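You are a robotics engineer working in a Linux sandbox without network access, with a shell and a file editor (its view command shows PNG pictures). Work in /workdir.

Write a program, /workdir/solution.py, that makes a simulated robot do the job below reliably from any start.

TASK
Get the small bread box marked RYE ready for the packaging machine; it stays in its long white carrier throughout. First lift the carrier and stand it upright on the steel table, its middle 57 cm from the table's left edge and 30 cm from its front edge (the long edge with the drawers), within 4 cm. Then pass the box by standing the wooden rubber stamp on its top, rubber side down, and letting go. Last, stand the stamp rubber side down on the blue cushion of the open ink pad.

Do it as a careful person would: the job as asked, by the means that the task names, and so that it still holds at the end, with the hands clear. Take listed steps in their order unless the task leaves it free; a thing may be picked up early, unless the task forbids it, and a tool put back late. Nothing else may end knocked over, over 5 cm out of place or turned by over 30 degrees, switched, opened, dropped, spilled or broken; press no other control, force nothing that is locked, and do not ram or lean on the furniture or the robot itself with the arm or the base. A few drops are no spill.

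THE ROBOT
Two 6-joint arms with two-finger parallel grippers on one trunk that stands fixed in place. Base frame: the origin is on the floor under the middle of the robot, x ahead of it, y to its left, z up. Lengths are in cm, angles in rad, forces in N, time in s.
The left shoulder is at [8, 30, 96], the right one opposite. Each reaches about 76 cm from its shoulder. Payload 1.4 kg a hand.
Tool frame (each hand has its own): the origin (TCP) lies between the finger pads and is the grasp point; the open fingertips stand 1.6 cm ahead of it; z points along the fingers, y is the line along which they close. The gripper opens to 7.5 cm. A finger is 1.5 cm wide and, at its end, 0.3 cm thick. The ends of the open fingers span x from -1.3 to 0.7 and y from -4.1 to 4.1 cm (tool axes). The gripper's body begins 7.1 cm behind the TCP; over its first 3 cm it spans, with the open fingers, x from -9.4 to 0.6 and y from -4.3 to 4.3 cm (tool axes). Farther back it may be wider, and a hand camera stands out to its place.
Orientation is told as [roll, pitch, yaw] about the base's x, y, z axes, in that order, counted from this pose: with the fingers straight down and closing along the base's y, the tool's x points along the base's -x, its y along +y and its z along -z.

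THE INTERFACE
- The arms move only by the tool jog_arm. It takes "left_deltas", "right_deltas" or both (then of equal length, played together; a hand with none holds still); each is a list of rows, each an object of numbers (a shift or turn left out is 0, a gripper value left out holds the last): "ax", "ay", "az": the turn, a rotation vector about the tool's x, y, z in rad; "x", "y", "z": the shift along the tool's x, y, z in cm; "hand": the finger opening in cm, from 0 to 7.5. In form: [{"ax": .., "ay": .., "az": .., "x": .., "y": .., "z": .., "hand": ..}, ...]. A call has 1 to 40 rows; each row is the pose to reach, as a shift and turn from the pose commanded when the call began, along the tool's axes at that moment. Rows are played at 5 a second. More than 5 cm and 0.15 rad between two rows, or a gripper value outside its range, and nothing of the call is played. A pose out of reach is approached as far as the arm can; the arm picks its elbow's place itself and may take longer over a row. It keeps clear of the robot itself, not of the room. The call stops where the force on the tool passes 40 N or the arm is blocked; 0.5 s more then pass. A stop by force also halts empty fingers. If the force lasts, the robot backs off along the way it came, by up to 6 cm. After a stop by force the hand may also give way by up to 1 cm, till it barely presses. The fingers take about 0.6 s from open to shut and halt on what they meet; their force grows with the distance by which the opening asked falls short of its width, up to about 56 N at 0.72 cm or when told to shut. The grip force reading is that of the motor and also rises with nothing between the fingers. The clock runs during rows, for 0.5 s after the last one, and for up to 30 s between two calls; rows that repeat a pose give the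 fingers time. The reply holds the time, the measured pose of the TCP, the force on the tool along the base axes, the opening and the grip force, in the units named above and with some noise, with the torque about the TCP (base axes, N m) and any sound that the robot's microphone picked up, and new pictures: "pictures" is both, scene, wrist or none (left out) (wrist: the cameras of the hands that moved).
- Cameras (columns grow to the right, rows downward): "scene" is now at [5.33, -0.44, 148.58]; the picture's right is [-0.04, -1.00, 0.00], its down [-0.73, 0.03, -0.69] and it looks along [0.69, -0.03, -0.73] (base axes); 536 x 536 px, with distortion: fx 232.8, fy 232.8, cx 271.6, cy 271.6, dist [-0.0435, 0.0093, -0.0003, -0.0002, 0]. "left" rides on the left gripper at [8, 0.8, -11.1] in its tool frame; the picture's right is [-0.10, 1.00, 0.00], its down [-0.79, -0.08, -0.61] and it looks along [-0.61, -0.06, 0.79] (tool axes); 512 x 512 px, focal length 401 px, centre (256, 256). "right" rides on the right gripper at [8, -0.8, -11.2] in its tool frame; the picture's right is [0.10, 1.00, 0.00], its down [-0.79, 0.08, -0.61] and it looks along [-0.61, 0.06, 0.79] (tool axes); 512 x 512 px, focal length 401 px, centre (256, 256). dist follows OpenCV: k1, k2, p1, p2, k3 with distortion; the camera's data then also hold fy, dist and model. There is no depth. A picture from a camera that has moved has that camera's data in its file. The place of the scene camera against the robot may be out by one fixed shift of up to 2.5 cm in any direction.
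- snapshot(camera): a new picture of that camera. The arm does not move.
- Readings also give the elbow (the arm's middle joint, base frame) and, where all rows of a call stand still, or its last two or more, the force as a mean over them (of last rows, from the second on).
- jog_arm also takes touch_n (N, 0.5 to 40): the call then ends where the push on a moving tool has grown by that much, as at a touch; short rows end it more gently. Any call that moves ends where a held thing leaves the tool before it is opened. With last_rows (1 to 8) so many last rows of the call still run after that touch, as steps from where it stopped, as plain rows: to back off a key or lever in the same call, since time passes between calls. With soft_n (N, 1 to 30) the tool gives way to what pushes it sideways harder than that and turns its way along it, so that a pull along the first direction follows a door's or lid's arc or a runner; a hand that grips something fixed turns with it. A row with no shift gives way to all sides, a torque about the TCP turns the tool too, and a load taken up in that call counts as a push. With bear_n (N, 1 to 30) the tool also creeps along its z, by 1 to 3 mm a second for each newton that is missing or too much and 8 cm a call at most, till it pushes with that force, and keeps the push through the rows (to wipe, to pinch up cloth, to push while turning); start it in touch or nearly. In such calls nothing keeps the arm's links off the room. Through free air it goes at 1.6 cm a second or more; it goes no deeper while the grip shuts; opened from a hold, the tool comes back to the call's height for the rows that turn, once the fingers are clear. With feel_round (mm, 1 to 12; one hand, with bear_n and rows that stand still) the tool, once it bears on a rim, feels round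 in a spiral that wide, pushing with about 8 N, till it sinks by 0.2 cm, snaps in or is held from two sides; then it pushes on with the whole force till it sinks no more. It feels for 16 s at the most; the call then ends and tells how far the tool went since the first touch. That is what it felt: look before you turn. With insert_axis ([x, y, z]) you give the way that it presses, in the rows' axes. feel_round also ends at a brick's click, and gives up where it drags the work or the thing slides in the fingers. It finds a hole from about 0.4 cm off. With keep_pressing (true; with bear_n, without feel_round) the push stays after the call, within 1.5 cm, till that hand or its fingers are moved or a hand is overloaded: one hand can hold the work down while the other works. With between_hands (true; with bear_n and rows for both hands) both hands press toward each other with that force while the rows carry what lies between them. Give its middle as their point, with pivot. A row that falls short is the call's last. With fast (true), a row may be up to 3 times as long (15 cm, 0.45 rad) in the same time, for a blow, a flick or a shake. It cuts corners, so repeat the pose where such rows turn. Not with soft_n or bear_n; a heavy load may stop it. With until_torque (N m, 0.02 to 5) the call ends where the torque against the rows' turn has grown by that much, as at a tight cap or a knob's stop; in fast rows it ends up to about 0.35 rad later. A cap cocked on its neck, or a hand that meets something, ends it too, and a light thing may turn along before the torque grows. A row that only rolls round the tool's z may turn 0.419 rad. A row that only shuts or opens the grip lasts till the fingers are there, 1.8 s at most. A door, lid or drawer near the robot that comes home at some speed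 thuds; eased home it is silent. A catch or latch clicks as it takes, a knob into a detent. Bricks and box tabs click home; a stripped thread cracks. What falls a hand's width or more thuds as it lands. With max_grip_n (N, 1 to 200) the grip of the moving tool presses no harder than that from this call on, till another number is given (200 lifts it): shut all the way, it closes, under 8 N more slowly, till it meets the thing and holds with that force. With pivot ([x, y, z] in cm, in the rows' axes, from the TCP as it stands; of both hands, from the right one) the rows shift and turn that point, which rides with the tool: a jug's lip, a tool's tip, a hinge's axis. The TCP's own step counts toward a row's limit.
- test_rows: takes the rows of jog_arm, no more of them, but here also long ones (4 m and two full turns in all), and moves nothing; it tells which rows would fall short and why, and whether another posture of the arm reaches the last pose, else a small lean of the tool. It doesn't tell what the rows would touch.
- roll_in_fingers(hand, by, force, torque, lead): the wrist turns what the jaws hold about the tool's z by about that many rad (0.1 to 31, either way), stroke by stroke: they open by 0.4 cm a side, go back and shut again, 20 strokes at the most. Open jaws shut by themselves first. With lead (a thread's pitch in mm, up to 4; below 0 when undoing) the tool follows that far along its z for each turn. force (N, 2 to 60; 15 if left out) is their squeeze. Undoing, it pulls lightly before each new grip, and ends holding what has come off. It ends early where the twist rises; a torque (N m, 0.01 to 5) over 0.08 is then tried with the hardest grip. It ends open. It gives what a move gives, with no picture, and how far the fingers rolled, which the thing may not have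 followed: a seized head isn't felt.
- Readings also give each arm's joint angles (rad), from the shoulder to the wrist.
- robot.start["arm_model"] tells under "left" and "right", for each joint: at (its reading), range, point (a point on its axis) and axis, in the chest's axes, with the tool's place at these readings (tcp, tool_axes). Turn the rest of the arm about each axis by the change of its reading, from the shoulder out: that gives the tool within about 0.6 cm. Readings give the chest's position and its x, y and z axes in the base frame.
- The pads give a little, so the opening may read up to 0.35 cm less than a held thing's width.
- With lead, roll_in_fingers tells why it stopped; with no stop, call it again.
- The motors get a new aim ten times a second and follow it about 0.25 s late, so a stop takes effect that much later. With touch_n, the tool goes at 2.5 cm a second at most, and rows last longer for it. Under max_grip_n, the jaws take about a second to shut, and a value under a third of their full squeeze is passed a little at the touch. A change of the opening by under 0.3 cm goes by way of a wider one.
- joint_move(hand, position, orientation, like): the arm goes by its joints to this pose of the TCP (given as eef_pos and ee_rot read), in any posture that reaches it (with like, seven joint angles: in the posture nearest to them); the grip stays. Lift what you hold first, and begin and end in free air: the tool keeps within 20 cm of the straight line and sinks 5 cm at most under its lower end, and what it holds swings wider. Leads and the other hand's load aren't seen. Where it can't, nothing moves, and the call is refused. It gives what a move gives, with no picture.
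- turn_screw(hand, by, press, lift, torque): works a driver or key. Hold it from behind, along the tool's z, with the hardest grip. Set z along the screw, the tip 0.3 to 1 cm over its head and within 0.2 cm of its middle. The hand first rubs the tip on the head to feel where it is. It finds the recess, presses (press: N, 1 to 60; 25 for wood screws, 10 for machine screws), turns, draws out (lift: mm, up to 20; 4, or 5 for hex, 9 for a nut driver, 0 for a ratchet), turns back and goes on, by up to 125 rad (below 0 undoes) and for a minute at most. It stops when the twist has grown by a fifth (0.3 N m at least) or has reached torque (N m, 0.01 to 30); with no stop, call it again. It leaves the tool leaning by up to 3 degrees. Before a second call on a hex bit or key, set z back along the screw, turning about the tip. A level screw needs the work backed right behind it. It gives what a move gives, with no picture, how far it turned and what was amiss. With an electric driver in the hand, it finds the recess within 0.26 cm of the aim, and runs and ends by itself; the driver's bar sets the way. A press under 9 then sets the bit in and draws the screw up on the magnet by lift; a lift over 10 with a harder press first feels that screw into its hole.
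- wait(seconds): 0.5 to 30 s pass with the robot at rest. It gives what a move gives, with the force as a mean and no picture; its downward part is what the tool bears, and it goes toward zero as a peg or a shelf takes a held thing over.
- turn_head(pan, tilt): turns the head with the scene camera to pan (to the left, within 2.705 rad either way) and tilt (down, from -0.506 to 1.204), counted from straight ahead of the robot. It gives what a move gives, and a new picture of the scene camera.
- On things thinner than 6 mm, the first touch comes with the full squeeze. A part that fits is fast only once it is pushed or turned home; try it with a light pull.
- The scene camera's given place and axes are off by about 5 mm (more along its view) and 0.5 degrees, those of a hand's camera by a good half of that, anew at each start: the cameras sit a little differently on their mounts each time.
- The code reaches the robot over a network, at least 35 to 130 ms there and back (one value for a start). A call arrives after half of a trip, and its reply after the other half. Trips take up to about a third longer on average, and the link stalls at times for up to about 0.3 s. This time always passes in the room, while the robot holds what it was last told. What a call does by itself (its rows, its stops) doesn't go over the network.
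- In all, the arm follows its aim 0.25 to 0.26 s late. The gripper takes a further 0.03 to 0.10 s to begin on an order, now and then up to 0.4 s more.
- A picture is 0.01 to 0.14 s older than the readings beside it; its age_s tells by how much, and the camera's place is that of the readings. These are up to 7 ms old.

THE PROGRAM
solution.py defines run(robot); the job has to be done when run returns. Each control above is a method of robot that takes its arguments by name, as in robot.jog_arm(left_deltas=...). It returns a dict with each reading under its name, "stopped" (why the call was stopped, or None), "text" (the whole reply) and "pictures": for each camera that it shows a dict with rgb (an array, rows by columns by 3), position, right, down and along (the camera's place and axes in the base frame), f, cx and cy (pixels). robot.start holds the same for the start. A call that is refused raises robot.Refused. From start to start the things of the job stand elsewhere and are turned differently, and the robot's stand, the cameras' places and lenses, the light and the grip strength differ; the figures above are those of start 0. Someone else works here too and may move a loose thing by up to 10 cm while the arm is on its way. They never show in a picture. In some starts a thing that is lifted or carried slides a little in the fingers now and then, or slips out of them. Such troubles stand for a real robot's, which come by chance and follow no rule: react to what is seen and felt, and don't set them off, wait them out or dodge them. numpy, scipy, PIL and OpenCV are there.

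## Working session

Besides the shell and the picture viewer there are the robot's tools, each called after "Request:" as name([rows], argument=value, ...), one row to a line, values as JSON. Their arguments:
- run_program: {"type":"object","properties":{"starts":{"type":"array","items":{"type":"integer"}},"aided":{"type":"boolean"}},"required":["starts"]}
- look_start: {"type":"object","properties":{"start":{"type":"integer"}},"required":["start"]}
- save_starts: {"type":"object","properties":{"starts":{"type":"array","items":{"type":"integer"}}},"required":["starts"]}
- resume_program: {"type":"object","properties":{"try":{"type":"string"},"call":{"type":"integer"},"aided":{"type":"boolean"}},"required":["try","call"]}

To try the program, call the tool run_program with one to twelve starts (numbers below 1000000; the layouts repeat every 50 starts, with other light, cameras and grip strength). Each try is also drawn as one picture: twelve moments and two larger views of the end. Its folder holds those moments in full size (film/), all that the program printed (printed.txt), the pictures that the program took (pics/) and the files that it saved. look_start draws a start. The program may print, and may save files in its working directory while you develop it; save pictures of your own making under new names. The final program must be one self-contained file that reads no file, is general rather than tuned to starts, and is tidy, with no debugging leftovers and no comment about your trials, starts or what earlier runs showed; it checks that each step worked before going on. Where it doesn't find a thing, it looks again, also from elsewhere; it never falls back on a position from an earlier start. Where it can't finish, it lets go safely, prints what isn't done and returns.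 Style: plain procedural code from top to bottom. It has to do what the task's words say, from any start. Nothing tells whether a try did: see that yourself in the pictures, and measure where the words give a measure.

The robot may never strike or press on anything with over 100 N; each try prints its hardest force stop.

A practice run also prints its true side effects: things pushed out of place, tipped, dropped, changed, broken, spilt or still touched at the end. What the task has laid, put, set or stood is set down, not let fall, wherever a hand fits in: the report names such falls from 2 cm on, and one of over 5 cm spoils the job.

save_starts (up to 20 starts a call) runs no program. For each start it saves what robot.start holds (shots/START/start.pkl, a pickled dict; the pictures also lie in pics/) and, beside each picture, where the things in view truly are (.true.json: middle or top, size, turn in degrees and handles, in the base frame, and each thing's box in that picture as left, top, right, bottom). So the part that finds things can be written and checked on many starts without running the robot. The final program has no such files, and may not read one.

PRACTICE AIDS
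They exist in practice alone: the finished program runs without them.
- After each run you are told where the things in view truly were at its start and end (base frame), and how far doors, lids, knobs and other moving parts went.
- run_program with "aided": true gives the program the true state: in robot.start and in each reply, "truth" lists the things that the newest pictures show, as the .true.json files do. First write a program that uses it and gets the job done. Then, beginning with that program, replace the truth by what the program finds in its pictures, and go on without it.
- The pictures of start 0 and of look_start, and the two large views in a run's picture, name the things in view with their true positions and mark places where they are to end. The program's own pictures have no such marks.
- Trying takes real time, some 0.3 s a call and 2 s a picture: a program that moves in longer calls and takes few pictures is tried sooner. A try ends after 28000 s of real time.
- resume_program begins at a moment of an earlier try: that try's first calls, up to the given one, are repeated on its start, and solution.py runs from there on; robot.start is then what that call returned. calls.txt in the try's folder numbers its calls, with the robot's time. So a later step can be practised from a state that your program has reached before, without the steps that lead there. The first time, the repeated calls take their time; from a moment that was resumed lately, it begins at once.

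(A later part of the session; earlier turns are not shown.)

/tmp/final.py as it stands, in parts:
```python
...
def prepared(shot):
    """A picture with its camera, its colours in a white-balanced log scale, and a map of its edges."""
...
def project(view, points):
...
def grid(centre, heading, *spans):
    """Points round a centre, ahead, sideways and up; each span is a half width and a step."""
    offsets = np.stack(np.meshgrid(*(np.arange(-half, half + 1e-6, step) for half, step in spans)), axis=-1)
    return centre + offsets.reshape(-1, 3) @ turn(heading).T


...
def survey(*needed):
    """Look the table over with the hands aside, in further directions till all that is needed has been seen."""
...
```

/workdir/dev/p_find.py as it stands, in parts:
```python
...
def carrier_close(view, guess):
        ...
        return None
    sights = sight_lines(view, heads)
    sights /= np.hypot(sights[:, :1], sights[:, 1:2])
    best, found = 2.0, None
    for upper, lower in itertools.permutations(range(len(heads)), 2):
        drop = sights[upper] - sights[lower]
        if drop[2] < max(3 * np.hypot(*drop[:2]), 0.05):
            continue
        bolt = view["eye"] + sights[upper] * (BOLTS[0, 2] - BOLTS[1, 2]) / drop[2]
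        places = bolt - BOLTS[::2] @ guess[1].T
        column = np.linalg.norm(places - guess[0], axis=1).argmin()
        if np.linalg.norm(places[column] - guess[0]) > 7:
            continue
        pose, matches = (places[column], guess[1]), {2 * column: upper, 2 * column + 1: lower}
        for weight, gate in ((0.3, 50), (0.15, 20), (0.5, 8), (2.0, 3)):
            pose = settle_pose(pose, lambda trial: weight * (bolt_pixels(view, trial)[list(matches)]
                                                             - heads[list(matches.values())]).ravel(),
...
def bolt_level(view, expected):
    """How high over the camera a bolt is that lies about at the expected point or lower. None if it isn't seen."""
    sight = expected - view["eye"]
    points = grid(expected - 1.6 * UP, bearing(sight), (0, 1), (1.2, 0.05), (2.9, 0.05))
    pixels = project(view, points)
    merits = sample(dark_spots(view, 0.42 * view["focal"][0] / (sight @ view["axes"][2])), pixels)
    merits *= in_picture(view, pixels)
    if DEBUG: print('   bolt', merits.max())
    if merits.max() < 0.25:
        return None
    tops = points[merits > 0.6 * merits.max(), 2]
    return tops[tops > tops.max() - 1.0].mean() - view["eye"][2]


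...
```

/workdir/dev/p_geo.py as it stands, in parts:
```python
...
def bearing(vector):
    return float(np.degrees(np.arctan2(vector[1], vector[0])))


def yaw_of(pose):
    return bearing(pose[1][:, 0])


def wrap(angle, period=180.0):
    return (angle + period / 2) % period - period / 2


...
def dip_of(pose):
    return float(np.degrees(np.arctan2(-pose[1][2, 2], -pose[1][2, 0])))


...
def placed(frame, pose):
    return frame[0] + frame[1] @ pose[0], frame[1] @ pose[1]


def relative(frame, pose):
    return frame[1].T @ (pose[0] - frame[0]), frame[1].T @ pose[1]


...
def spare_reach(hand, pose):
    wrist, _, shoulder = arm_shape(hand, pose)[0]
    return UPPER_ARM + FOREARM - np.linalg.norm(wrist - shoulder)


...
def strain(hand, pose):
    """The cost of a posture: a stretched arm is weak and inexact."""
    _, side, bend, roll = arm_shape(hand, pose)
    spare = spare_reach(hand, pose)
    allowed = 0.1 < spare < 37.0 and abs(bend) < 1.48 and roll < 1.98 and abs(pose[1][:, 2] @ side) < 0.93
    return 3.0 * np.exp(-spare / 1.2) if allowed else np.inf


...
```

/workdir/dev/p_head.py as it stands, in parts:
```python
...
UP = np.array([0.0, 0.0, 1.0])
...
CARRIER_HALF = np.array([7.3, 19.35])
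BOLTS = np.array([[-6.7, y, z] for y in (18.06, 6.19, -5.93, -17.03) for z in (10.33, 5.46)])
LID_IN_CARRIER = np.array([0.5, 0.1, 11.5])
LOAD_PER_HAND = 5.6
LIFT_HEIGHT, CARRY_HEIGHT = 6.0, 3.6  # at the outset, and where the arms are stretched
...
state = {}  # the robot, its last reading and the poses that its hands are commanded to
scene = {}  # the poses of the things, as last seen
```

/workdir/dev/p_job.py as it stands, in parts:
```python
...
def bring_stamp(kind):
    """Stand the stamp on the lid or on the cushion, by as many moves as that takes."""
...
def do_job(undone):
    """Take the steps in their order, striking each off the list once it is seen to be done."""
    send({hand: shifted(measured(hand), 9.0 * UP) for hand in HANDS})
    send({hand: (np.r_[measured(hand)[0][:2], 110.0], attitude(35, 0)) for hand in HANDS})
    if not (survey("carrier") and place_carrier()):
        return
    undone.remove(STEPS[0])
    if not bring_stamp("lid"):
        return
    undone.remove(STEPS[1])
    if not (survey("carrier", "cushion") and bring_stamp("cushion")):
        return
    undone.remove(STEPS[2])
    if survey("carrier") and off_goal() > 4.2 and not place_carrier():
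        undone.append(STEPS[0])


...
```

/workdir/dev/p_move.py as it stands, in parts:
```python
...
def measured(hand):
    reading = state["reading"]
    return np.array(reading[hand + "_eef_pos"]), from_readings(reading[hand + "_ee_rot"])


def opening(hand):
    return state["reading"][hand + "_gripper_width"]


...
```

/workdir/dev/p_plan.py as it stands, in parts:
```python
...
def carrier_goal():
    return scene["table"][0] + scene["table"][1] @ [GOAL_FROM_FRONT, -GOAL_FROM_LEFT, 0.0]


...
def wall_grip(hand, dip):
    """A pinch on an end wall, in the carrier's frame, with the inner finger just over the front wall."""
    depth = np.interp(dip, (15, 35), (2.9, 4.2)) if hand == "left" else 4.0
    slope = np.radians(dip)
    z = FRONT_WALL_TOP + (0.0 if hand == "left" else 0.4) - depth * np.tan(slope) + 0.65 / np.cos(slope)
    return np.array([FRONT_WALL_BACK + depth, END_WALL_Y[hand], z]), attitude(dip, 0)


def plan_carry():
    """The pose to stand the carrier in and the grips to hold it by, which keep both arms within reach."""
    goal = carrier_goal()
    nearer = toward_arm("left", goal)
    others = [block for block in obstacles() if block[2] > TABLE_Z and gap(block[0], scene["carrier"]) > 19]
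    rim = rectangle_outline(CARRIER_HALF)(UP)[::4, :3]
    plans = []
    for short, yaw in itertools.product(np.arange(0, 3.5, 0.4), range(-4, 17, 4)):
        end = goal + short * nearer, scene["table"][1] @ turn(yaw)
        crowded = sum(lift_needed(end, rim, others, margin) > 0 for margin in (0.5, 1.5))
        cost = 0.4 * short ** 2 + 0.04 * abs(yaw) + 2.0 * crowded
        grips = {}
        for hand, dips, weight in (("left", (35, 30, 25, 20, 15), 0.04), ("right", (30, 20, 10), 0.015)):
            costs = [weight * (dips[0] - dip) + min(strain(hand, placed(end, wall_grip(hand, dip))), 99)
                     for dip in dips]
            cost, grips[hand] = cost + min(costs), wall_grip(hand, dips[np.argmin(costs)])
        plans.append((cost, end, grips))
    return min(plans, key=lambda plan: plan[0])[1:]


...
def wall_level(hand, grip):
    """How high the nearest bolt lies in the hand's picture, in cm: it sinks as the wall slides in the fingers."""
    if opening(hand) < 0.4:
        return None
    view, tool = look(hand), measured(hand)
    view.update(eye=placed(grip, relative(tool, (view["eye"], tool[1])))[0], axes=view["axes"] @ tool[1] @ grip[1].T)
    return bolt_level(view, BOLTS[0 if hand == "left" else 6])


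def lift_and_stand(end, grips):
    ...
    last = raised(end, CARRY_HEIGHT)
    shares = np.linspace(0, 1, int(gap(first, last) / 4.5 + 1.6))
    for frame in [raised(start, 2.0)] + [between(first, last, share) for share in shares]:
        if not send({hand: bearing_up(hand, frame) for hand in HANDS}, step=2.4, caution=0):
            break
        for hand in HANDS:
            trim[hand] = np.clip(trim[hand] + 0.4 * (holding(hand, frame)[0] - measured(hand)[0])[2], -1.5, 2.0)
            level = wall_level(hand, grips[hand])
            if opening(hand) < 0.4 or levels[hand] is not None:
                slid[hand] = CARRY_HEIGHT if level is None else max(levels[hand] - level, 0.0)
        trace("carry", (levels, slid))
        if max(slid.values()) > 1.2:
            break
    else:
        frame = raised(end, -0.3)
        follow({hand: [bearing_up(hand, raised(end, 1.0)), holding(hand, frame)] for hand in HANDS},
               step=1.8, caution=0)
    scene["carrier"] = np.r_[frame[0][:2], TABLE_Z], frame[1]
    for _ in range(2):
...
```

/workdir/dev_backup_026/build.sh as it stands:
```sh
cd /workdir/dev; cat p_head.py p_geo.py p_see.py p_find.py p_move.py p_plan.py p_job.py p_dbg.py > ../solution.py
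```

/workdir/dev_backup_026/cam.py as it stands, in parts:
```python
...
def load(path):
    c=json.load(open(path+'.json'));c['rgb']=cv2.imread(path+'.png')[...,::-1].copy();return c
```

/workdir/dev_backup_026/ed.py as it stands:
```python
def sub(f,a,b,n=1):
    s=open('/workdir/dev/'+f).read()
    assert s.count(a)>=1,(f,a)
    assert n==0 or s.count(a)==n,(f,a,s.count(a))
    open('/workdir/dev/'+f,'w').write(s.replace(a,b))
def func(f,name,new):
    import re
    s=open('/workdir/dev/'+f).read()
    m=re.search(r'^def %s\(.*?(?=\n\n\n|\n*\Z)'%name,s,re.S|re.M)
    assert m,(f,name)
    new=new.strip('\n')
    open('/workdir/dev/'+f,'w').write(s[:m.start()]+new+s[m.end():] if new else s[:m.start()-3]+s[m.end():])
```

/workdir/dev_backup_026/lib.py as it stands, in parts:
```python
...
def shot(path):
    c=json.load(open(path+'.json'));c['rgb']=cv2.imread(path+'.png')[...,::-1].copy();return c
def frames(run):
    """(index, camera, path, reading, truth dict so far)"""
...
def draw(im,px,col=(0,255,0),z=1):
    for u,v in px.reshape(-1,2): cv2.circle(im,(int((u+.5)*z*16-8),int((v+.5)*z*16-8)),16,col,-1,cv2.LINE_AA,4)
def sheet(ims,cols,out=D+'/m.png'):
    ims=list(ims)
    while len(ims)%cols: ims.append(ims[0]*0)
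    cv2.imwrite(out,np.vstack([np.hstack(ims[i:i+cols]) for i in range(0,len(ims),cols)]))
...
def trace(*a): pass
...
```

```bash
cd /workdir/dev; for s in 112 111; do echo == $s; sed -n '/carry plan/,/stamp plan/p' ../runs/027_start$s/log.txt | grep -v 'snapshot\|joint_move\|turn_head\|white\|bread block\|survey\|by hands\|w 7\.' | grep -B7 -A2 'TEXT' | cut -c1-110; done; echo == 151;  sed -n '/carry plan/,/stamp plan/p' ../runs/027_start151/log.txt | grep -v 'snapshot\|joint_move\|turn_head\|white\|bread block\|survey\|by hands\|w 7\.' | cut -c1-110
```

```text
== 112
#14 r [47.7, -17.8, 96.7] dip 28 hd -4 q 2.23 Fz 1 w 0.79 t 29
      = walled loaf carrier [49.5, 0.6, 92.9] y0.0 t0
#17 l [50.9, 19.4, 99.6] dip 29 hd 1 q 2.04 Fz -2 w 0.00 t 32
#17 r [47.8, -17.9, 98.0] dip 29 hd -3 q 2.19 Fz -11 w 0.79 t 32
      = walled loaf carrier [49.4, 0.4, 93.5] y0.0 t2
>> carry ({left: 0.74, right: 1.52}, {left: 3.60, right: 0.03})
#19 r [47.4, -17.8, 97.3] dip 30 hd -4 q 2.19 Fz -2 w 0.79 t 32
   TEXT stopped in row 2 (left hand): the held thing left the tool; the commanded pose is now the measured one
      = walled loaf carrier [49.3, 0.3, 93.3] y0.0 t1
#20 r [47.4, -17.9, 96.8] dip 29 hd -4 q 2.22 Fz 1 w 0.79 t 34
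--
      = walled loaf carrier [49.1, 0.1, 93.6] y0.0 t1
>> carry ({left: 0.87, right: 1.58}, {left: 0.02, right: 0.00})
#40 l [50.4, 19.0, 103.2] dip 32 hd 1 q 1.86 Fz -2 w 0.00 t 65
#40 r [47.1, -18.8, 100.6] dip 32 hd -3 q 2.07 Fz -12 w 0.79 t 65
      = walled loaf carrier [48.4, -1.0, 95.0] y0.0 t6
>> carry ({left: 0.87, right: 1.58}, {left: 3.60, right: 0.04})
#42 r [46.7, -19.0, 99.9] dip 34 hd -4 q 2.07 Fz -2 w 0.79 t 66
   TEXT stopped in row 1 (left hand): the held thing left the tool; the commanded pose is now the measured one
      = walled loaf carrier [48.2, -1.1, 94.8] y-1.0 t6
#43 r [47.1, -18.6, 97.1] dip 32 hd -4 q 2.18 Fz -1 w 0.79 t 68
--
      = walled loaf carrier [48.4, -0.5, 93.5] y0.0 t1
>> carry ({left: 0.91, right: 1.45}, {left: 0.01, right: 0.01})
#63 l [47.0, 19.9, 98.2] dip 44 hd 0 q 1.90 Fz -7 w 0.78 t 99
#63 r [48.1, -18.2, 106.7] dip 21 hd -2 q 2.06 Fz -2 w 0.00 t 99
      = walled loaf carrier [47.2, 0.9, 94.9] y-1.0 t6
>> carry ({left: 0.91, right: 1.45}, {left: 0.29, right: 3.60})
#65 l [46.6, 20.2, 97.5] dip 45 hd 1 q 1.90 Fz -1 w 0.79 t 100
   TEXT stopped in row 2 (right hand): the held thing left the tool; the commanded pose is now the measured on
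      = walled loaf carrier [47.1, 1.0, 94.6] y-1.0 t5
#66 l [47.1, 19.6, 94.7] dip 44 hd 1 q 2.01 Fz -2 w 0.79 t 101
--
      = walled loaf carrier [47.3, 0.5, 93.6] y-1.0 t1
>> carry ({left: 1.00, right: 1.38}, {left: 0.00, right: 0.01})
#91 l [46.3, 20.8, 98.6] dip 38 hd -0 q 2.04 Fz -12 w 0.79 t 136
#91 r [46.6, -17.1, 106.0] dip 24 hd -3 q 2.06 Fz -3 w 0.00 t 136
      = walled loaf carrier [46.5, 1.8, 95.0] y-2.0 t6
>> carry ({left: 1.00, right: 1.38}, {left: 0.08, right: 3.60})
#93 l [45.9, 21.0, 98.0] dip 40 hd 0 q 2.04 Fz -2 w 0.79 t 137
   TEXT stopped in row 1 (right hand): the held thing left the tool; the commanded pose is now the measured on
      = walled loaf carrier [46.3, 1.9, 94.8] y-1.0 t6
#94 l [46.5, 20.4, 94.7] dip 38 hd 1 q 2.15 Fz 0 w 0.79 t 138
== 111
>> carry ({left: 0.65, right: 1.35}, {left: 0.01, right: 0.01})
#19 l [40.5, 8.9, 101.4] dip 33 hd 2 q 2.01 Fz -9 w 0.78 t 33
#19 r [39.6, -28.4, 102.3] dip 30 hd 1 q 2.34 Fz -9 w 0.78 t 33
      = walled loaf carrier [41.9, -9.9, 98.2] y0.0 t1
>> carry ({left: 0.65, right: 1.35}, {left: 0.01, right: 0.02})
#22 l [43.3, 10.0, 99.6] dip 38 hd -1 q 1.91 Fz -2 w 0.78 t 35
#22 r [46.0, -28.1, 106.8] dip 21 hd 1 q 2.19 Fz 1 w 0.00 t 35
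   TEXT stopped in row 5 (right hand): the held thing left the tool; the commanded pose is now the measured on
      = walled loaf carrier [43.5, -8.7, 94.8] y-4.0 t6
#23 l [43.9, 9.2, 96.4] dip 36 hd -0 q 2.03 Fz -1 w 0.80 t 37
--
      = walled loaf carrier [44.2, -9.4, 94.0] y-4.0 t1
>> carry ({left: 0.52, right: 1.36}, {left: 0.00, right: 0.01})
#43 l [43.1, 10.7, 100.1] dip 38 hd -3 q 1.94 Fz -12 w 0.78 t 69
#43 r [42.2, -27.3, 106.4] dip 22 hd -3 q 2.27 Fz -1 w 0.00 t 69
      = walled loaf carrier [42.8, -7.8, 94.9] y-6.0 t6
>> carry ({left: 0.52, right: 1.36}, {left: 0.22, right: 3.60})
#45 l [42.8, 10.9, 99.4] dip 39 hd -3 q 1.94 Fz -3 w 0.78 t 70
   TEXT stopped in row 1 (right hand): the held thing left the tool; the commanded pose is now the measured on
      = walled loaf carrier [42.7, -7.7, 94.8] y-5.0 t5
#46 l [43.2, 10.2, 96.5] dip 37 hd -2 q 2.06 Fz -2 w 0.78 t 72
== 151
>> carry plan (<78.4 -13.5 86.0 y8 t0>, {left: <-3.0 19.0 11.7 y180 t105>, right: <-1.9 -18.6 12.2 y180 t100>}
#13 l [55.5, 3.7, 97.7] dip 13 hd 1 q 1.82 Fz 3 w 0.78 t 34
#13 r [57.2, -33.4, 98.2] dip 8 hd 2 q 2.24 Fz 6 w 0.81 t 34
      = walled loaf carrier [58.2, -15.2, 92.9] y0.0 t0
#16 l [55.6, 3.4, 98.9] dip 14 hd 0 q 1.79 Fz -8 w 0.78 t 37
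#16 r [57.2, -33.9, 99.4] dip 8 hd 0 q 2.21 Fz -10 w 0.78 t 37
      = walled loaf carrier [58.1, -15.5, 93.6] y0.0 t1
      = walled loaf carrier [58.1, -15.5, 93.7] y0.0 t1
>> carry ({left: 3.45, right: 5.25}, {left: 0.00, right: 5.35})
#19 l [55.2, 3.3, 97.9] dip 14 hd -0 q 1.82 Fz 5 w 0.78 t 39
#19 r [56.5, -34.2, 99.0] dip 14 hd -0 q 2.16 Fz -8 w 0.78 t 39
      = walled loaf carrier [57.6, -15.8, 93.2] y-1.0 t1
#20 l [55.2, 3.2, 98.0] dip 14 hd -0 q 1.82 Fz 0 w 0.78 t 41
#20 r [56.4, -34.2, 98.5] dip 15 hd -0 q 2.17 Fz -2 w 0.78 t 41
      = walled loaf carrier [57.5, -15.8, 93.0] y-1.0 t1
      = walled loaf carrier [57.5, -15.8, 92.9] y-1.0 t0
>> off goal [-23.56, -0.17, 0.0]
>> carry plan (<78.4 -13.6 86.0 y8 t0>, {left: <-3.0 19.0 11.7 y180 t105>, right: <-1.9 -18.6 12.2 y180 t100>}
#31 l [55.3, 3.1, 97.6] dip 14 hd -1 q 1.81 Fz 2 w 0.78 t 68
#31 r [56.6, -34.1, 98.3] dip 7 hd 2 q 2.27 Fz 4 w 0.84 t 68
#34 l [55.4, 2.8, 99.0] dip 14 hd -1 q 1.78 Fz -8 w 0.78 t 70
#34 r [56.6, -34.6, 99.7] dip 7 hd 0 q 2.24 Fz -10 w 0.78 t 70
      = walled loaf carrier [57.6, -16.1, 93.9] y-1.0 t0
      = walled loaf carrier [57.6, -16.2, 93.9] y-1.0 t0
>> carry ({left: 3.51, right: 5.38}, {left: 0.00, right: 5.39})
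#37 l [55.0, 2.6, 97.8] dip 15 hd -1 q 1.80 Fz 5 w 0.78 t 73
#37 r [55.8, -35.0, 98.9] dip 13 hd -1 q 2.21 Fz -8 w 0.78 t 73
      = walled loaf carrier [56.9, -16.5, 93.1] y-1.0 t1
#38 l [54.9, 2.5, 97.8] dip 15 hd -2 q 1.80 Fz 0 w 0.78 t 75
#38 r [55.7, -35.0, 98.5] dip 14 hd -1 q 2.21 Fz -1 w 0.78 t 75
      = walled loaf carrier [56.8, -16.5, 93.0] y-2.0 t1
      = walled loaf carrier [56.8, -16.5, 92.9] y-2.0 t0
>> off goal [-24.3, -0.86, 0.0]
>> carry plan (<78.3 -13.5 86.0 y8 t0>, {left: <-3.0 19.0 11.7 y180 t105>, right: <-1.9 -18.6 12.2 y180 t100>}
#49 l [54.9, 2.5, 97.6] dip 14 hd -1 q 1.81 Fz 2 w 0.78 t 102
#49 r [55.5, -34.6, 98.3] dip 7 hd 1 q 2.31 Fz 5 w 0.81 t 102
      = walled loaf carrier [56.7, -16.4, 92.9] y-1.0 t0
#52 l [55.0, 2.4, 99.0] dip 14 hd -1 q 1.78 Fz -8 w 0.78 t 104
#52 r [55.6, -35.0, 99.8] dip 7 hd -0 q 2.28 Fz -10 w 0.78 t 104
      = walled loaf carrier [56.8, -16.7, 94.0] y-1.0 t0
>> carry ({left: 3.68, right: 5.34}, {left: 0.02, right: 0.00})
#55 l [55.0, 2.3, 103.2] dip 14 hd -1 q 1.68 Fz -8 w 0.78 t 106
#55 r [55.6, -35.2, 103.9] dip 8 hd -1 q 2.19 Fz -9 w 0.78 t 106
      = walled loaf carrier [56.8, -16.8, 98.1] y-1.0 t0
>> carry ({left: 3.68, right: 5.34}, {left: 0.04, right: 0.00})
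#58 l [58.0, 3.0, 104.3] dip 13 hd 1 q 1.55 Fz -7 w 0.78 t 108
#58 r [60.1, -34.4, 104.9] dip 6 hd 1 q 2.00 Fz -6 w 0.78 t 108
      = walled loaf carrier [60.6, -16.1, 99.3] y1.0 t1
>> carry ({left: 3.68, right: 5.34}, {left: 0.05, right: 0.00})
#61 l [61.5, 3.5, 103.4] dip 13 hd 3 q 1.40 Fz -7 w 0.78 t 110
#61 r [64.9, -33.8, 104.0] dip 6 hd 3 q 1.79 Fz -5 w 0.78 t 110
      = walled loaf carrier [64.7, -15.4, 98.3] y3.0 t1
>> carry ({left: 3.68, right: 5.34}, {left: 0.04, right: 0.00})
#64 l [64.9, 4.0, 102.7] dip 13 hd 5 q 1.21 Fz -7 w 0.78 t 112
#64 r [69.6, -33.1, 103.3] dip 6 hd 5 q 1.55 Fz -5 w 0.78 t 112
      = walled loaf carrier [68.8, -14.9, 97.6] y5.0 t1
>> carry ({left: 3.68, right: 5.34}, {left: 0.06, right: 0.00})
#67 l [68.4, 4.5, 102.2] dip 13 hd 7 q 0.97 Fz -8 w 0.78 t 114
#67 r [74.3, -32.5, 103.0] dip 6 hd 7 q 1.25 Fz -6 w 0.78 t 114
      = walled loaf carrier [72.9, -14.2, 97.1] y7.0 t1
      = walled loaf carrier [73.0, -14.2, 97.1] y7.0 t1
>> carry ({left: 3.68, right: 5.34}, {left: 0.09, right: 0.00})
#70 l [71.8, 4.9, 101.7] dip 13 hd 9 q 0.55 Fz -8 w 0.78 t 116
#70 r [79.1, -31.9, 102.4] dip 6 hd 9 q 0.78 Fz -7 w 0.78 t 116
      = walled loaf carrier [77.1, -13.7, 96.5] y9.0 t1
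>> carry ({left: 3.68, right: 5.34}, {left: 0.08, right: 0.00})
#73 l [72.6, 4.4, 97.7] dip 15 hd 9 q 0.47 Fz 1 w 0.78 t 119
#73 r [80.0, -32.4, 98.6] dip 7 hd 9 q 0.74 Fz 0 w 0.78 t 119
      = walled loaf carrier [77.8, -14.1, 92.9] y9.0 t0
#74 l [72.6, 4.4, 97.8] dip 15 hd 9 q 0.45 Fz 1 w 0.78 t 121
#74 r [80.1, -32.5, 98.7] dip 7 hd 9 q 0.73 Fz 2 w 0.78 t 121
>> off goal [-3.01, 1.21, 0.0]
>> stamp plan (right, lid, [76.01, -14.13, 97.5], 4, 30, 20, 34.29)
```

```bash
cd /workdir/dev; cat > t_bolt.py <<'E'
from lib import *
run=sys.argv[1];ims=[]
plan=None;TR=pickle.load(open(run+'/trace.pkl','rb'))
for i,cam,p,r,T,now in frames(run):
    if i not in map(int,sys.argv[2:]): continue
    grips=[v[1] for k,n,v in TR if n=='carry plan' and k<=i][-1];grip=grips[cam]
    state['reading']=r;s=shot(p);view=prepared(s);tool=measured(cam)
    view.update(eye=placed(grip, relative(tool, (view["eye"], tool[1])))[0], axes=view["axes"] @ tool[1] @ grip[1].T)
    e=BOLTS[0 if cam=='left' else 6];sight=e-view['eye']
    pts=grid(e - 1.6 * UP, bearing(sight), (0, 1), (1.2, 1.2), (2.9, 0.29))
    im=s['rgb'][...,::-1].copy();draw(im,project(view,pts));im=im[::-1,::-1].copy()
    DEBUG=1;l=bolt_level(view,e);print(i,cam,l,(e-view['eye'])[2])
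    ims.append(cv2.resize(im,(400,400),interpolation=cv2.INTER_AREA))
sheet(ims,4)
E
python3 t_bolt.py ../runs/027_start151 15 18 51 54
cat > t_slip.py <<'E'
import pickle,glob,numpy as np
for d in sorted(glob.glob('../runs/02[0-7]_*')+glob.glob('../runs/01[89]_*')):
    try: L=pickle.load(open(d+'/log.pkl','rb'))
    except Exception: continue
    out=[];t0=None;k=0;F=None
    for name,r,*_ in L:
        if name!='jog_arm': continue
        w=[r['left_gripper_width'],r['right_gripper_width']]
        if t0 is None and .4<min(w) and max(w)<1.3: t0=r['clock'];k=0;F=(r['left_gripper_force'],r['right_gripper_force'])
        elif t0 is not None and t0>0:
            k+=1
            if min(w)<.4: out.append('%s%d@%.0fs'%('LR'[int(np.argmin(w))],k,r['clock']-t0));t0=-1
            elif min(w)>7: out.append('ok%d'%k);t0=None
        elif t0==-1 and min(w)>7: t0=None
    if any('@' in o for o in out): print(d[-12:],F,out)
    else: print('%.0f'%F[0],end=' ') if F else 0
E
python3 t_slip.py
```

```text
15 right 5.247416540464573 4.0918609849090375
18 right -0.1034993610608188 4.071500638939181
51 right 5.340313857569294 4.077813857569314
54 right 5.372662631426271 4.116412631426289
/018_start19 (50.2, 49.9) ['R1@2s', 'ok12', 'ok3', 'ok5', 'ok3', 'ok6', 'ok7']
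51 60 54 50 50 56 56 56 50 56 50 56 50 /020_start53 (59.1, 58.8) ['R4@7s', 'L2@3s', 'ok8']
51 51 49 57 /020_start58 (51.4, 51.6) ['R2@4s', 'ok9']
52 51 51 /020_start62 (50.7, 50.8) ['L2@3s', 'ok10']
53 57 59 /021_start67 (56.7, 56.9) ['R2@4s', 'ok9']
54 /021_start69 (50.2, 49.6) ['R2@4s', 'ok10']
56 /021_start71 (50.2, 50.2) ['L4@7s', 'ok9']
/021_start72 (55.4, 55.9) ['L5@9s', 'ok6']
55 60 56 56 50 53 50 56 54 60 60 54 50 /025_start79 (50.2, 49.9) ['L6@12s', 'ok7']
50 59 51 50 57 52 52 51 027_start111 (51.1, 50.4) ['R3@6s', 'R2@4s', 'ok10']
027_start112 (50.7, 50.6) ['L1@2s', 'L2@4s', 'R2@4s', 'R2@4s', 'ok10']
57 58 56 027_start117 (56.9, 56.4) ['L5@9s', 'ok6']
55 56 56 50 
```

View /workdir/dev/m.png

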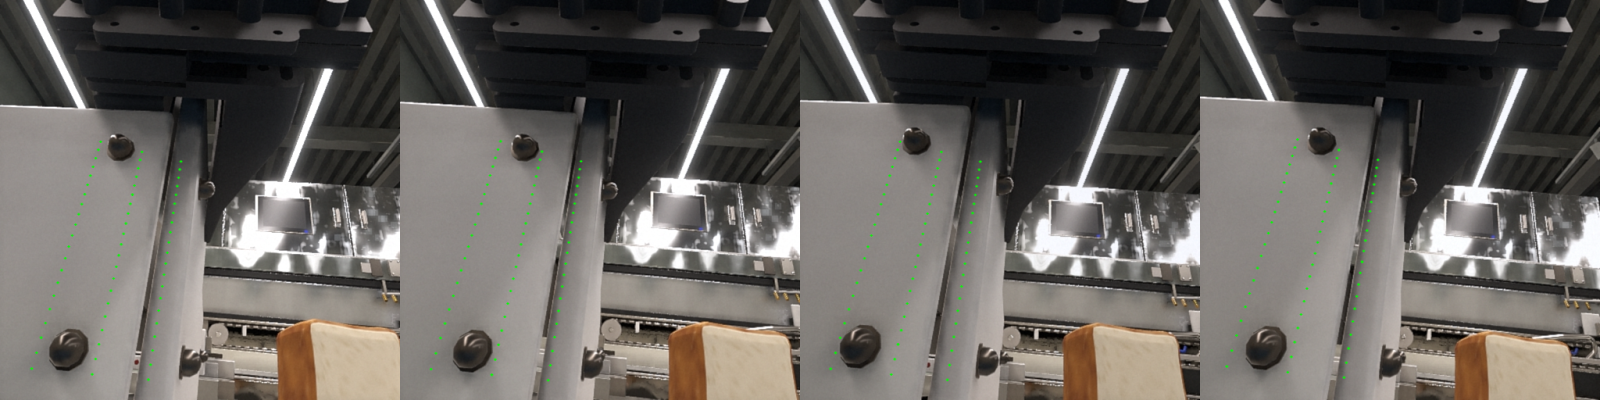

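```bash
cd /workdir/dev; python3 - <<'E'
from ed import *
sub('p_find.py','''    points = grid(expected - 1.6 * UP, bearing(sight), (0, 1), (1.2, 0.05), (2.9, 0.05))
''','''    points = grid(expected - 1.1 * UP, bearing(sight), (0, 1), (1.2, 0.05), (3.4, 0.05))
''')
sub('p_plan.py','''            if opening(hand) < 0.4 or levels[hand] is not None:
                slid[hand] = CARRY_HEIGHT if level is None else max(levels[hand] - level, 0.0)
''','''            if opening(hand) < 0.4 or levels[hand] is not None:
                slid[hand] = CARRY_HEIGHT if level is None else max(wrap(levels[hand] - level - 1.4, BOLT_GAP) + 1.4, 0)
''')
sub('p_head.py','''BOLTS = np.array([[-6.7, y, z] for y in (18.06, 6.19, -5.93, -17.03) for z in (10.33, 5.46)])
''','''BOLT_GAP = 4.87
BOLTS = np.array([[-6.7, y, z] for y in (18.06, 6.19, -5.93, -17.03) for z in (10.33, 10.33 - BOLT_GAP)])
''')
sub('p_find.py','(BOLTS[0, 2] - BOLTS[1, 2])','BOLT_GAP')
E
cat > t_bolt2.py <<'E'
from lib import *
from multiprocessing import Pool
def one(run):
    out=[]
    try: TR=pickle.load(open(run+'/trace.pkl','rb'));F=frames(run)
    except Exception: return out
    first={}
    for i,cam,p,r,T,now in F:
        if cam=='scene': first={};continue
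        if not .4<r[cam+'_gripper_width']<1.3: continue
        grip=[v[1] for k,n,v in TR if n=='carry plan' and k<=i][-1][cam]
        state['reading']=r;view=prepared(shot(p));tool=measured(cam)
        view.update(eye=placed(grip, relative(tool, (view["eye"], tool[1])))[0], axes=view["axes"] @ tool[1] @ grip[1].T)
        e=BOLTS[0 if cam=='left' else 6];l=bolt_level(view,e)
        first.setdefault(cam,l)
        out.append((run[-12:],i,cam,None if l is None else l-(e-view['eye'])[2],None if l is None or first[cam] is None else first[cam]-l))
    return out
r=sum(Pool(2).map(one,sys.argv[1:]),[]);print(len(r))
a=np.array([x[3] for x in r if x[3] is not None]);print(np.percentile(a,[0,1,10,50,90,99,100]).round(2))
for x in r:
    if x[4] is None or not -.3<x[4]<.7: print(*x[:3],x[3] and round(x[3],2),x[4] and round(x[4],2))
E
OMP_NUM_THREADS=1 python3 t_bolt2.py ../runs/02[0-7]_* | head -50
```

```text
887
[-4.18 -0.74 -0.25  0.25  0.67  1.35  1.5 ]
/020_start51 18 right -4.14 5.39
/021_start67 48 right -0.51 0.83
/021_start67 51 right -0.49 0.83
/021_start67 54 right -0.51 0.82
/021_start67 57 right -0.52 0.83
027_start151 18 right -4.18 5.35
027_start169 28 right -0.81 0.9
027_start169 31 right -0.68 0.9
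027_start169 34 right -0.81 0.92
027_start169 37 right -0.81 0.91
```

```bash
cd /workdir/dev; python3 - <<'E'
from ed import *
sub('p_plan.py','''            if opening(hand) < 0.4 or levels[hand] is not None:
                slid[hand] = CARRY_HEIGHT if level is None else max(wrap(levels[hand] - level - 1.4, BOLT_GAP) + 1.4, 0)
''','''            if opening(hand) < 0.4:
                slid[hand] = CARRY_HEIGHT
            elif level is not None and levels[hand] is not None:  # either bolt of the pair may have been seen
                slid[hand] = max(wrap(levels[hand] - level - 1.4, BOLT_GAP) + 1.4, 0.0)
''')
E
cat > t_far.py <<'E'
from lib import *
state['reads_high']=dict(left=0,right=0)
for tx,ty in ((90,-29),(85,-34),(80,-39),(90,-19),(95,-19),(95,-24),(90,-34),(85,-39),(80,-44),(75,-44),(90,-39),(95,-29),(75,-9),(80,-9),(85,-9),(70,-14),(70,-34)):
    scene.clear();scene['table']=np.array([tx-39,ty+71,86.]),np.eye(3);scene['carrier']=np.array([tx-30,ty+14,86.]),np.eye(3)
    end,grips=plan_carry()
    print(tx,ty,'short %.1f yaw %.0f'%(np.linalg.norm(end[0]-carrier_goal()),yaw_of(end)),[(round(dip_of(g)),round(spare_reach(h,placed(end,g)),1)) for h,g in grips.items()])
E
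python3 t_far.py; grep -h "buffer table" -r /workdir/shots/*/pics/000_scene.true.json >/dev/null; python3 - <<'E'
import json,glob,collections
c=collections.Counter()
for k in range(30):
    for f in glob.glob('/workdir/shots/%d/**/*scene*.true.json'%k,recursive=True)[:1]:
        d=json.load(open(f));d=d if isinstance(d,list) else d.get('things',d)
        for t in d:
            if t['name']=='buffer table': c[tuple(t['top'][:2])]+=1
print(sorted(c.items()))
E
```

```text
90 -29 short 2.8 yaw 8 [(15, np.float64(0.2)), (10, np.float64(1.7))]
85 -34 short 2.0 yaw 4 [(15, np.float64(0.8)), (20, np.float64(4.1))]
80 -39 short 1.2 yaw 0 [(15, np.float64(0.9)), (30, np.float64(5.2))]
90 -19 short 1.2 yaw 0 [(15, np.float64(1.1)), (10, np.float64(2.8))]
95 -19 short 2.8 yaw -4 [(35, np.float64(-10.3)), (10, np.float64(0.4))]
95 -24 short 2.0 yaw -4 [(35, np.float64(-12.2)), (10, np.float64(0.2))]
90 -34 short 0.4 yaw -4 [(35, np.float64(-12.8)), (10, np.float64(3.3))]
85 -39 short 0.0 yaw 0 [(35, np.float64(-10.8)), (10, np.float64(5.4))]
80 -44 short 0.0 yaw 0 [(35, np.float64(-9.9)), (20, np.float64(5.9))]
75 -44 short 1.2 yaw 0 [(15, np.float64(1.3)), (30, np.float64(8.1))]
90 -39 short 0.4 yaw -4 [(35, np.float64(-15.1)), (10, np.float64(2.5))]
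95 -29 short 2.0 yaw -4 [(35, np.float64(-13.8)), (10, np.float64(0.2))]
75 -9 short 0.0 yaw 0 [(35, np.float64(8.5)), (30, np.float64(7.9))]
80 -9 short 0.0 yaw 0 [(35, np.float64(3.9)), (20, np.float64(6.6))]
85 -9 short 0.4 yaw 0 [(25, np.float64(3.5)), (10, np.float64(4.9))]
70 -14 short 0.0 yaw 0 [(35, np.float64(12.0)), (30, np.float64(13.7))]
70 -34 short 0.0 yaw 0 [(35, np.float64(3.4)), (30, np.float64(14.3))]
[((70.0, -29.0), 1), ((70.0, -24.0), 1), ((75.0, -34.0), 1), ((75.0, -29.0), 3), ((75.0, -24.0), 8), ((75.0, -19.0), 3), ((80.0, -39.0), 3), ((80.0, -29.0), 5), ((80.0, -24.0), 1), ((80.0, -19.0), 2), ((85.0, -34.0), 1), ((90.0, -29.0), 1)]
```

```bash
cd /workdir/dev; python3 - <<'E'
from ed import *
sub('p_plan.py','range(-4, 17, 4)','range(-4, 33, 4)')
sub('p_plan.py','''            costs = [weight * (dips[0] - dip) + min(strain(hand, placed(end, wall_grip(hand, dip))), 99)
                     for dip in dips]
''','''            poses = [placed(end, wall_grip(hand, dip)) for dip in dips]
            costs = [weight * (dips[0] - dip) + min(strain(hand, pose), 50 - 10 * min(spare_reach(hand, pose), 0))
                     for dip, pose in zip(dips, poses)]
''')
E
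python3 t_far.py | sed 's/np.float64//g'; cat t_plan.py
```

```text
90 -29 short 2.8 yaw 8 [(15, (0.2)), (10, (1.7))]
85 -34 short 2.0 yaw 4 [(15, (0.8)), (20, (4.1))]
80 -39 short 1.2 yaw 0 [(15, (0.9)), (30, (5.2))]
90 -19 short 1.2 yaw 0 [(15, (1.1)), (10, (2.8))]
95 -19 short 3.2 yaw -4 [(15, (-2.7)), (10, (0.7))]
95 -24 short 3.2 yaw -4 [(15, (-4.0)), (10, (1.2))]
90 -34 short 3.2 yaw 8 [(15, (-1.9)), (10, (1.4))]
85 -39 short 3.2 yaw 4 [(15, (-0.8)), (20, (4.1))]
80 -44 short 3.2 yaw 0 [(15, (-0.3)), (30, (5.5))]
75 -44 short 1.2 yaw 0 [(15, (1.3)), (30, (8.1))]
90 -39 short 3.2 yaw 4 [(15, (-4.8)), (10, (2.0))]
95 -29 short 3.2 yaw -4 [(15, (-5.6)), (10, (1.3))]
75 -9 short 0.0 yaw 0 [(35, (8.5)), (30, (7.9))]
80 -9 short 0.0 yaw 0 [(35, (3.9)), (20, (6.6))]
85 -9 short 0.4 yaw 0 [(25, (3.5)), (10, (4.9))]
70 -14 short 0.0 yaw 0 [(35, (12.0)), (30, (13.7))]
70 -34 short 0.0 yaw 0 [(35, (3.4)), (30, (14.3))]
from lib import *
from multiprocessing import Pool
RH=float(sys.argv[1])
def one(k):
    state.update(missed=[],searched=[],reads_high=dict.fromkeys(HANDS,RH))
    T={}
    for d in sorted(glob.glob('../runs/0[12]*_start*')):
        if int(d.split('start')[1])%50==k and os.path.exists(d+'/log.pkl'):
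            for x in pickle.load(open(d+'/log.pkl','rb'))[::-1]:
                T.update({t['name']+('T' if 'top' in t else ''):t for t in x[1].get('truth',[]) if t['name']!='rubber stamp' or x[1].get('clock',0)<60})
    if not all(n in T for n in ('ink padT','rubber stamp')): return '%d -'%k
    P=lambda n,z:(np.r_[(T[n].get('centre') or T[n]['top'])[:2],z],turn(T[n].get('yaw') or 0))
    scene.clear();scene.update(table=(np.array(T['buffer tableT']['top'])+[-39,71,0],np.eye(3)),carrier=P('walled loaf carrier',86),cushion=P('ink padT',87.4),stamp=P('rubber stamp',86),boxes=[P(n,86) for n in('small white bread box','bread block') if n in T])
    end,g=plan_carry();out='%2d %s|'%(k,carrier_goal()[:2])
    scene['carrier']=end;scene['lid']=(end[0]+LID_IN_CARRIER,end[1]);passed=False
    for n in range(6):
        p=plan_stamp(passed)
        if p is None: out+=' NONE';break
        sp=min(spare_reach(p[0],on_knob(f+UP*(8.3+RH),h)) for f,h in((scene["stamp"][0],p[3]),(p[2],p[4])))
        out+=' %s>%s d%d (%.1f)'%(p[0][0],p[1][:3],round(dip_of((0,p[3]))),sp)+('off%.1f'%gap((p[2],),scene['lid']) if p[1]=='lid' else '')
        scene['stamp']=(p[2],p[4]@p[3].T@scene["stamp"][1]);passed|=p[1]=='lid'
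        if p[1]=='cushion':break
    return out
if __name__=='__main__':
    with Pool(2) as p: print('\n'.join(p.map(one,list(map(int,sys.argv[2:])))))
```

```bash
cd /workdir/dev; python3 - <<'E'
from ed import *
sub('p_plan.py','range(-4, 33, 4)','range(-4, 17, 4)')
sub('p_job.py','''    if not (survey("carrier", "cushion") and bring_stamp("cushion")):
        return
''','''    survey("carrier", "cushion")
    if not ("cushion" in scene and bring_stamp("cushion")):
        return
''')
E
python3 final.py /tmp/final.py; bash build.sh
```

```text
1476 lines
```

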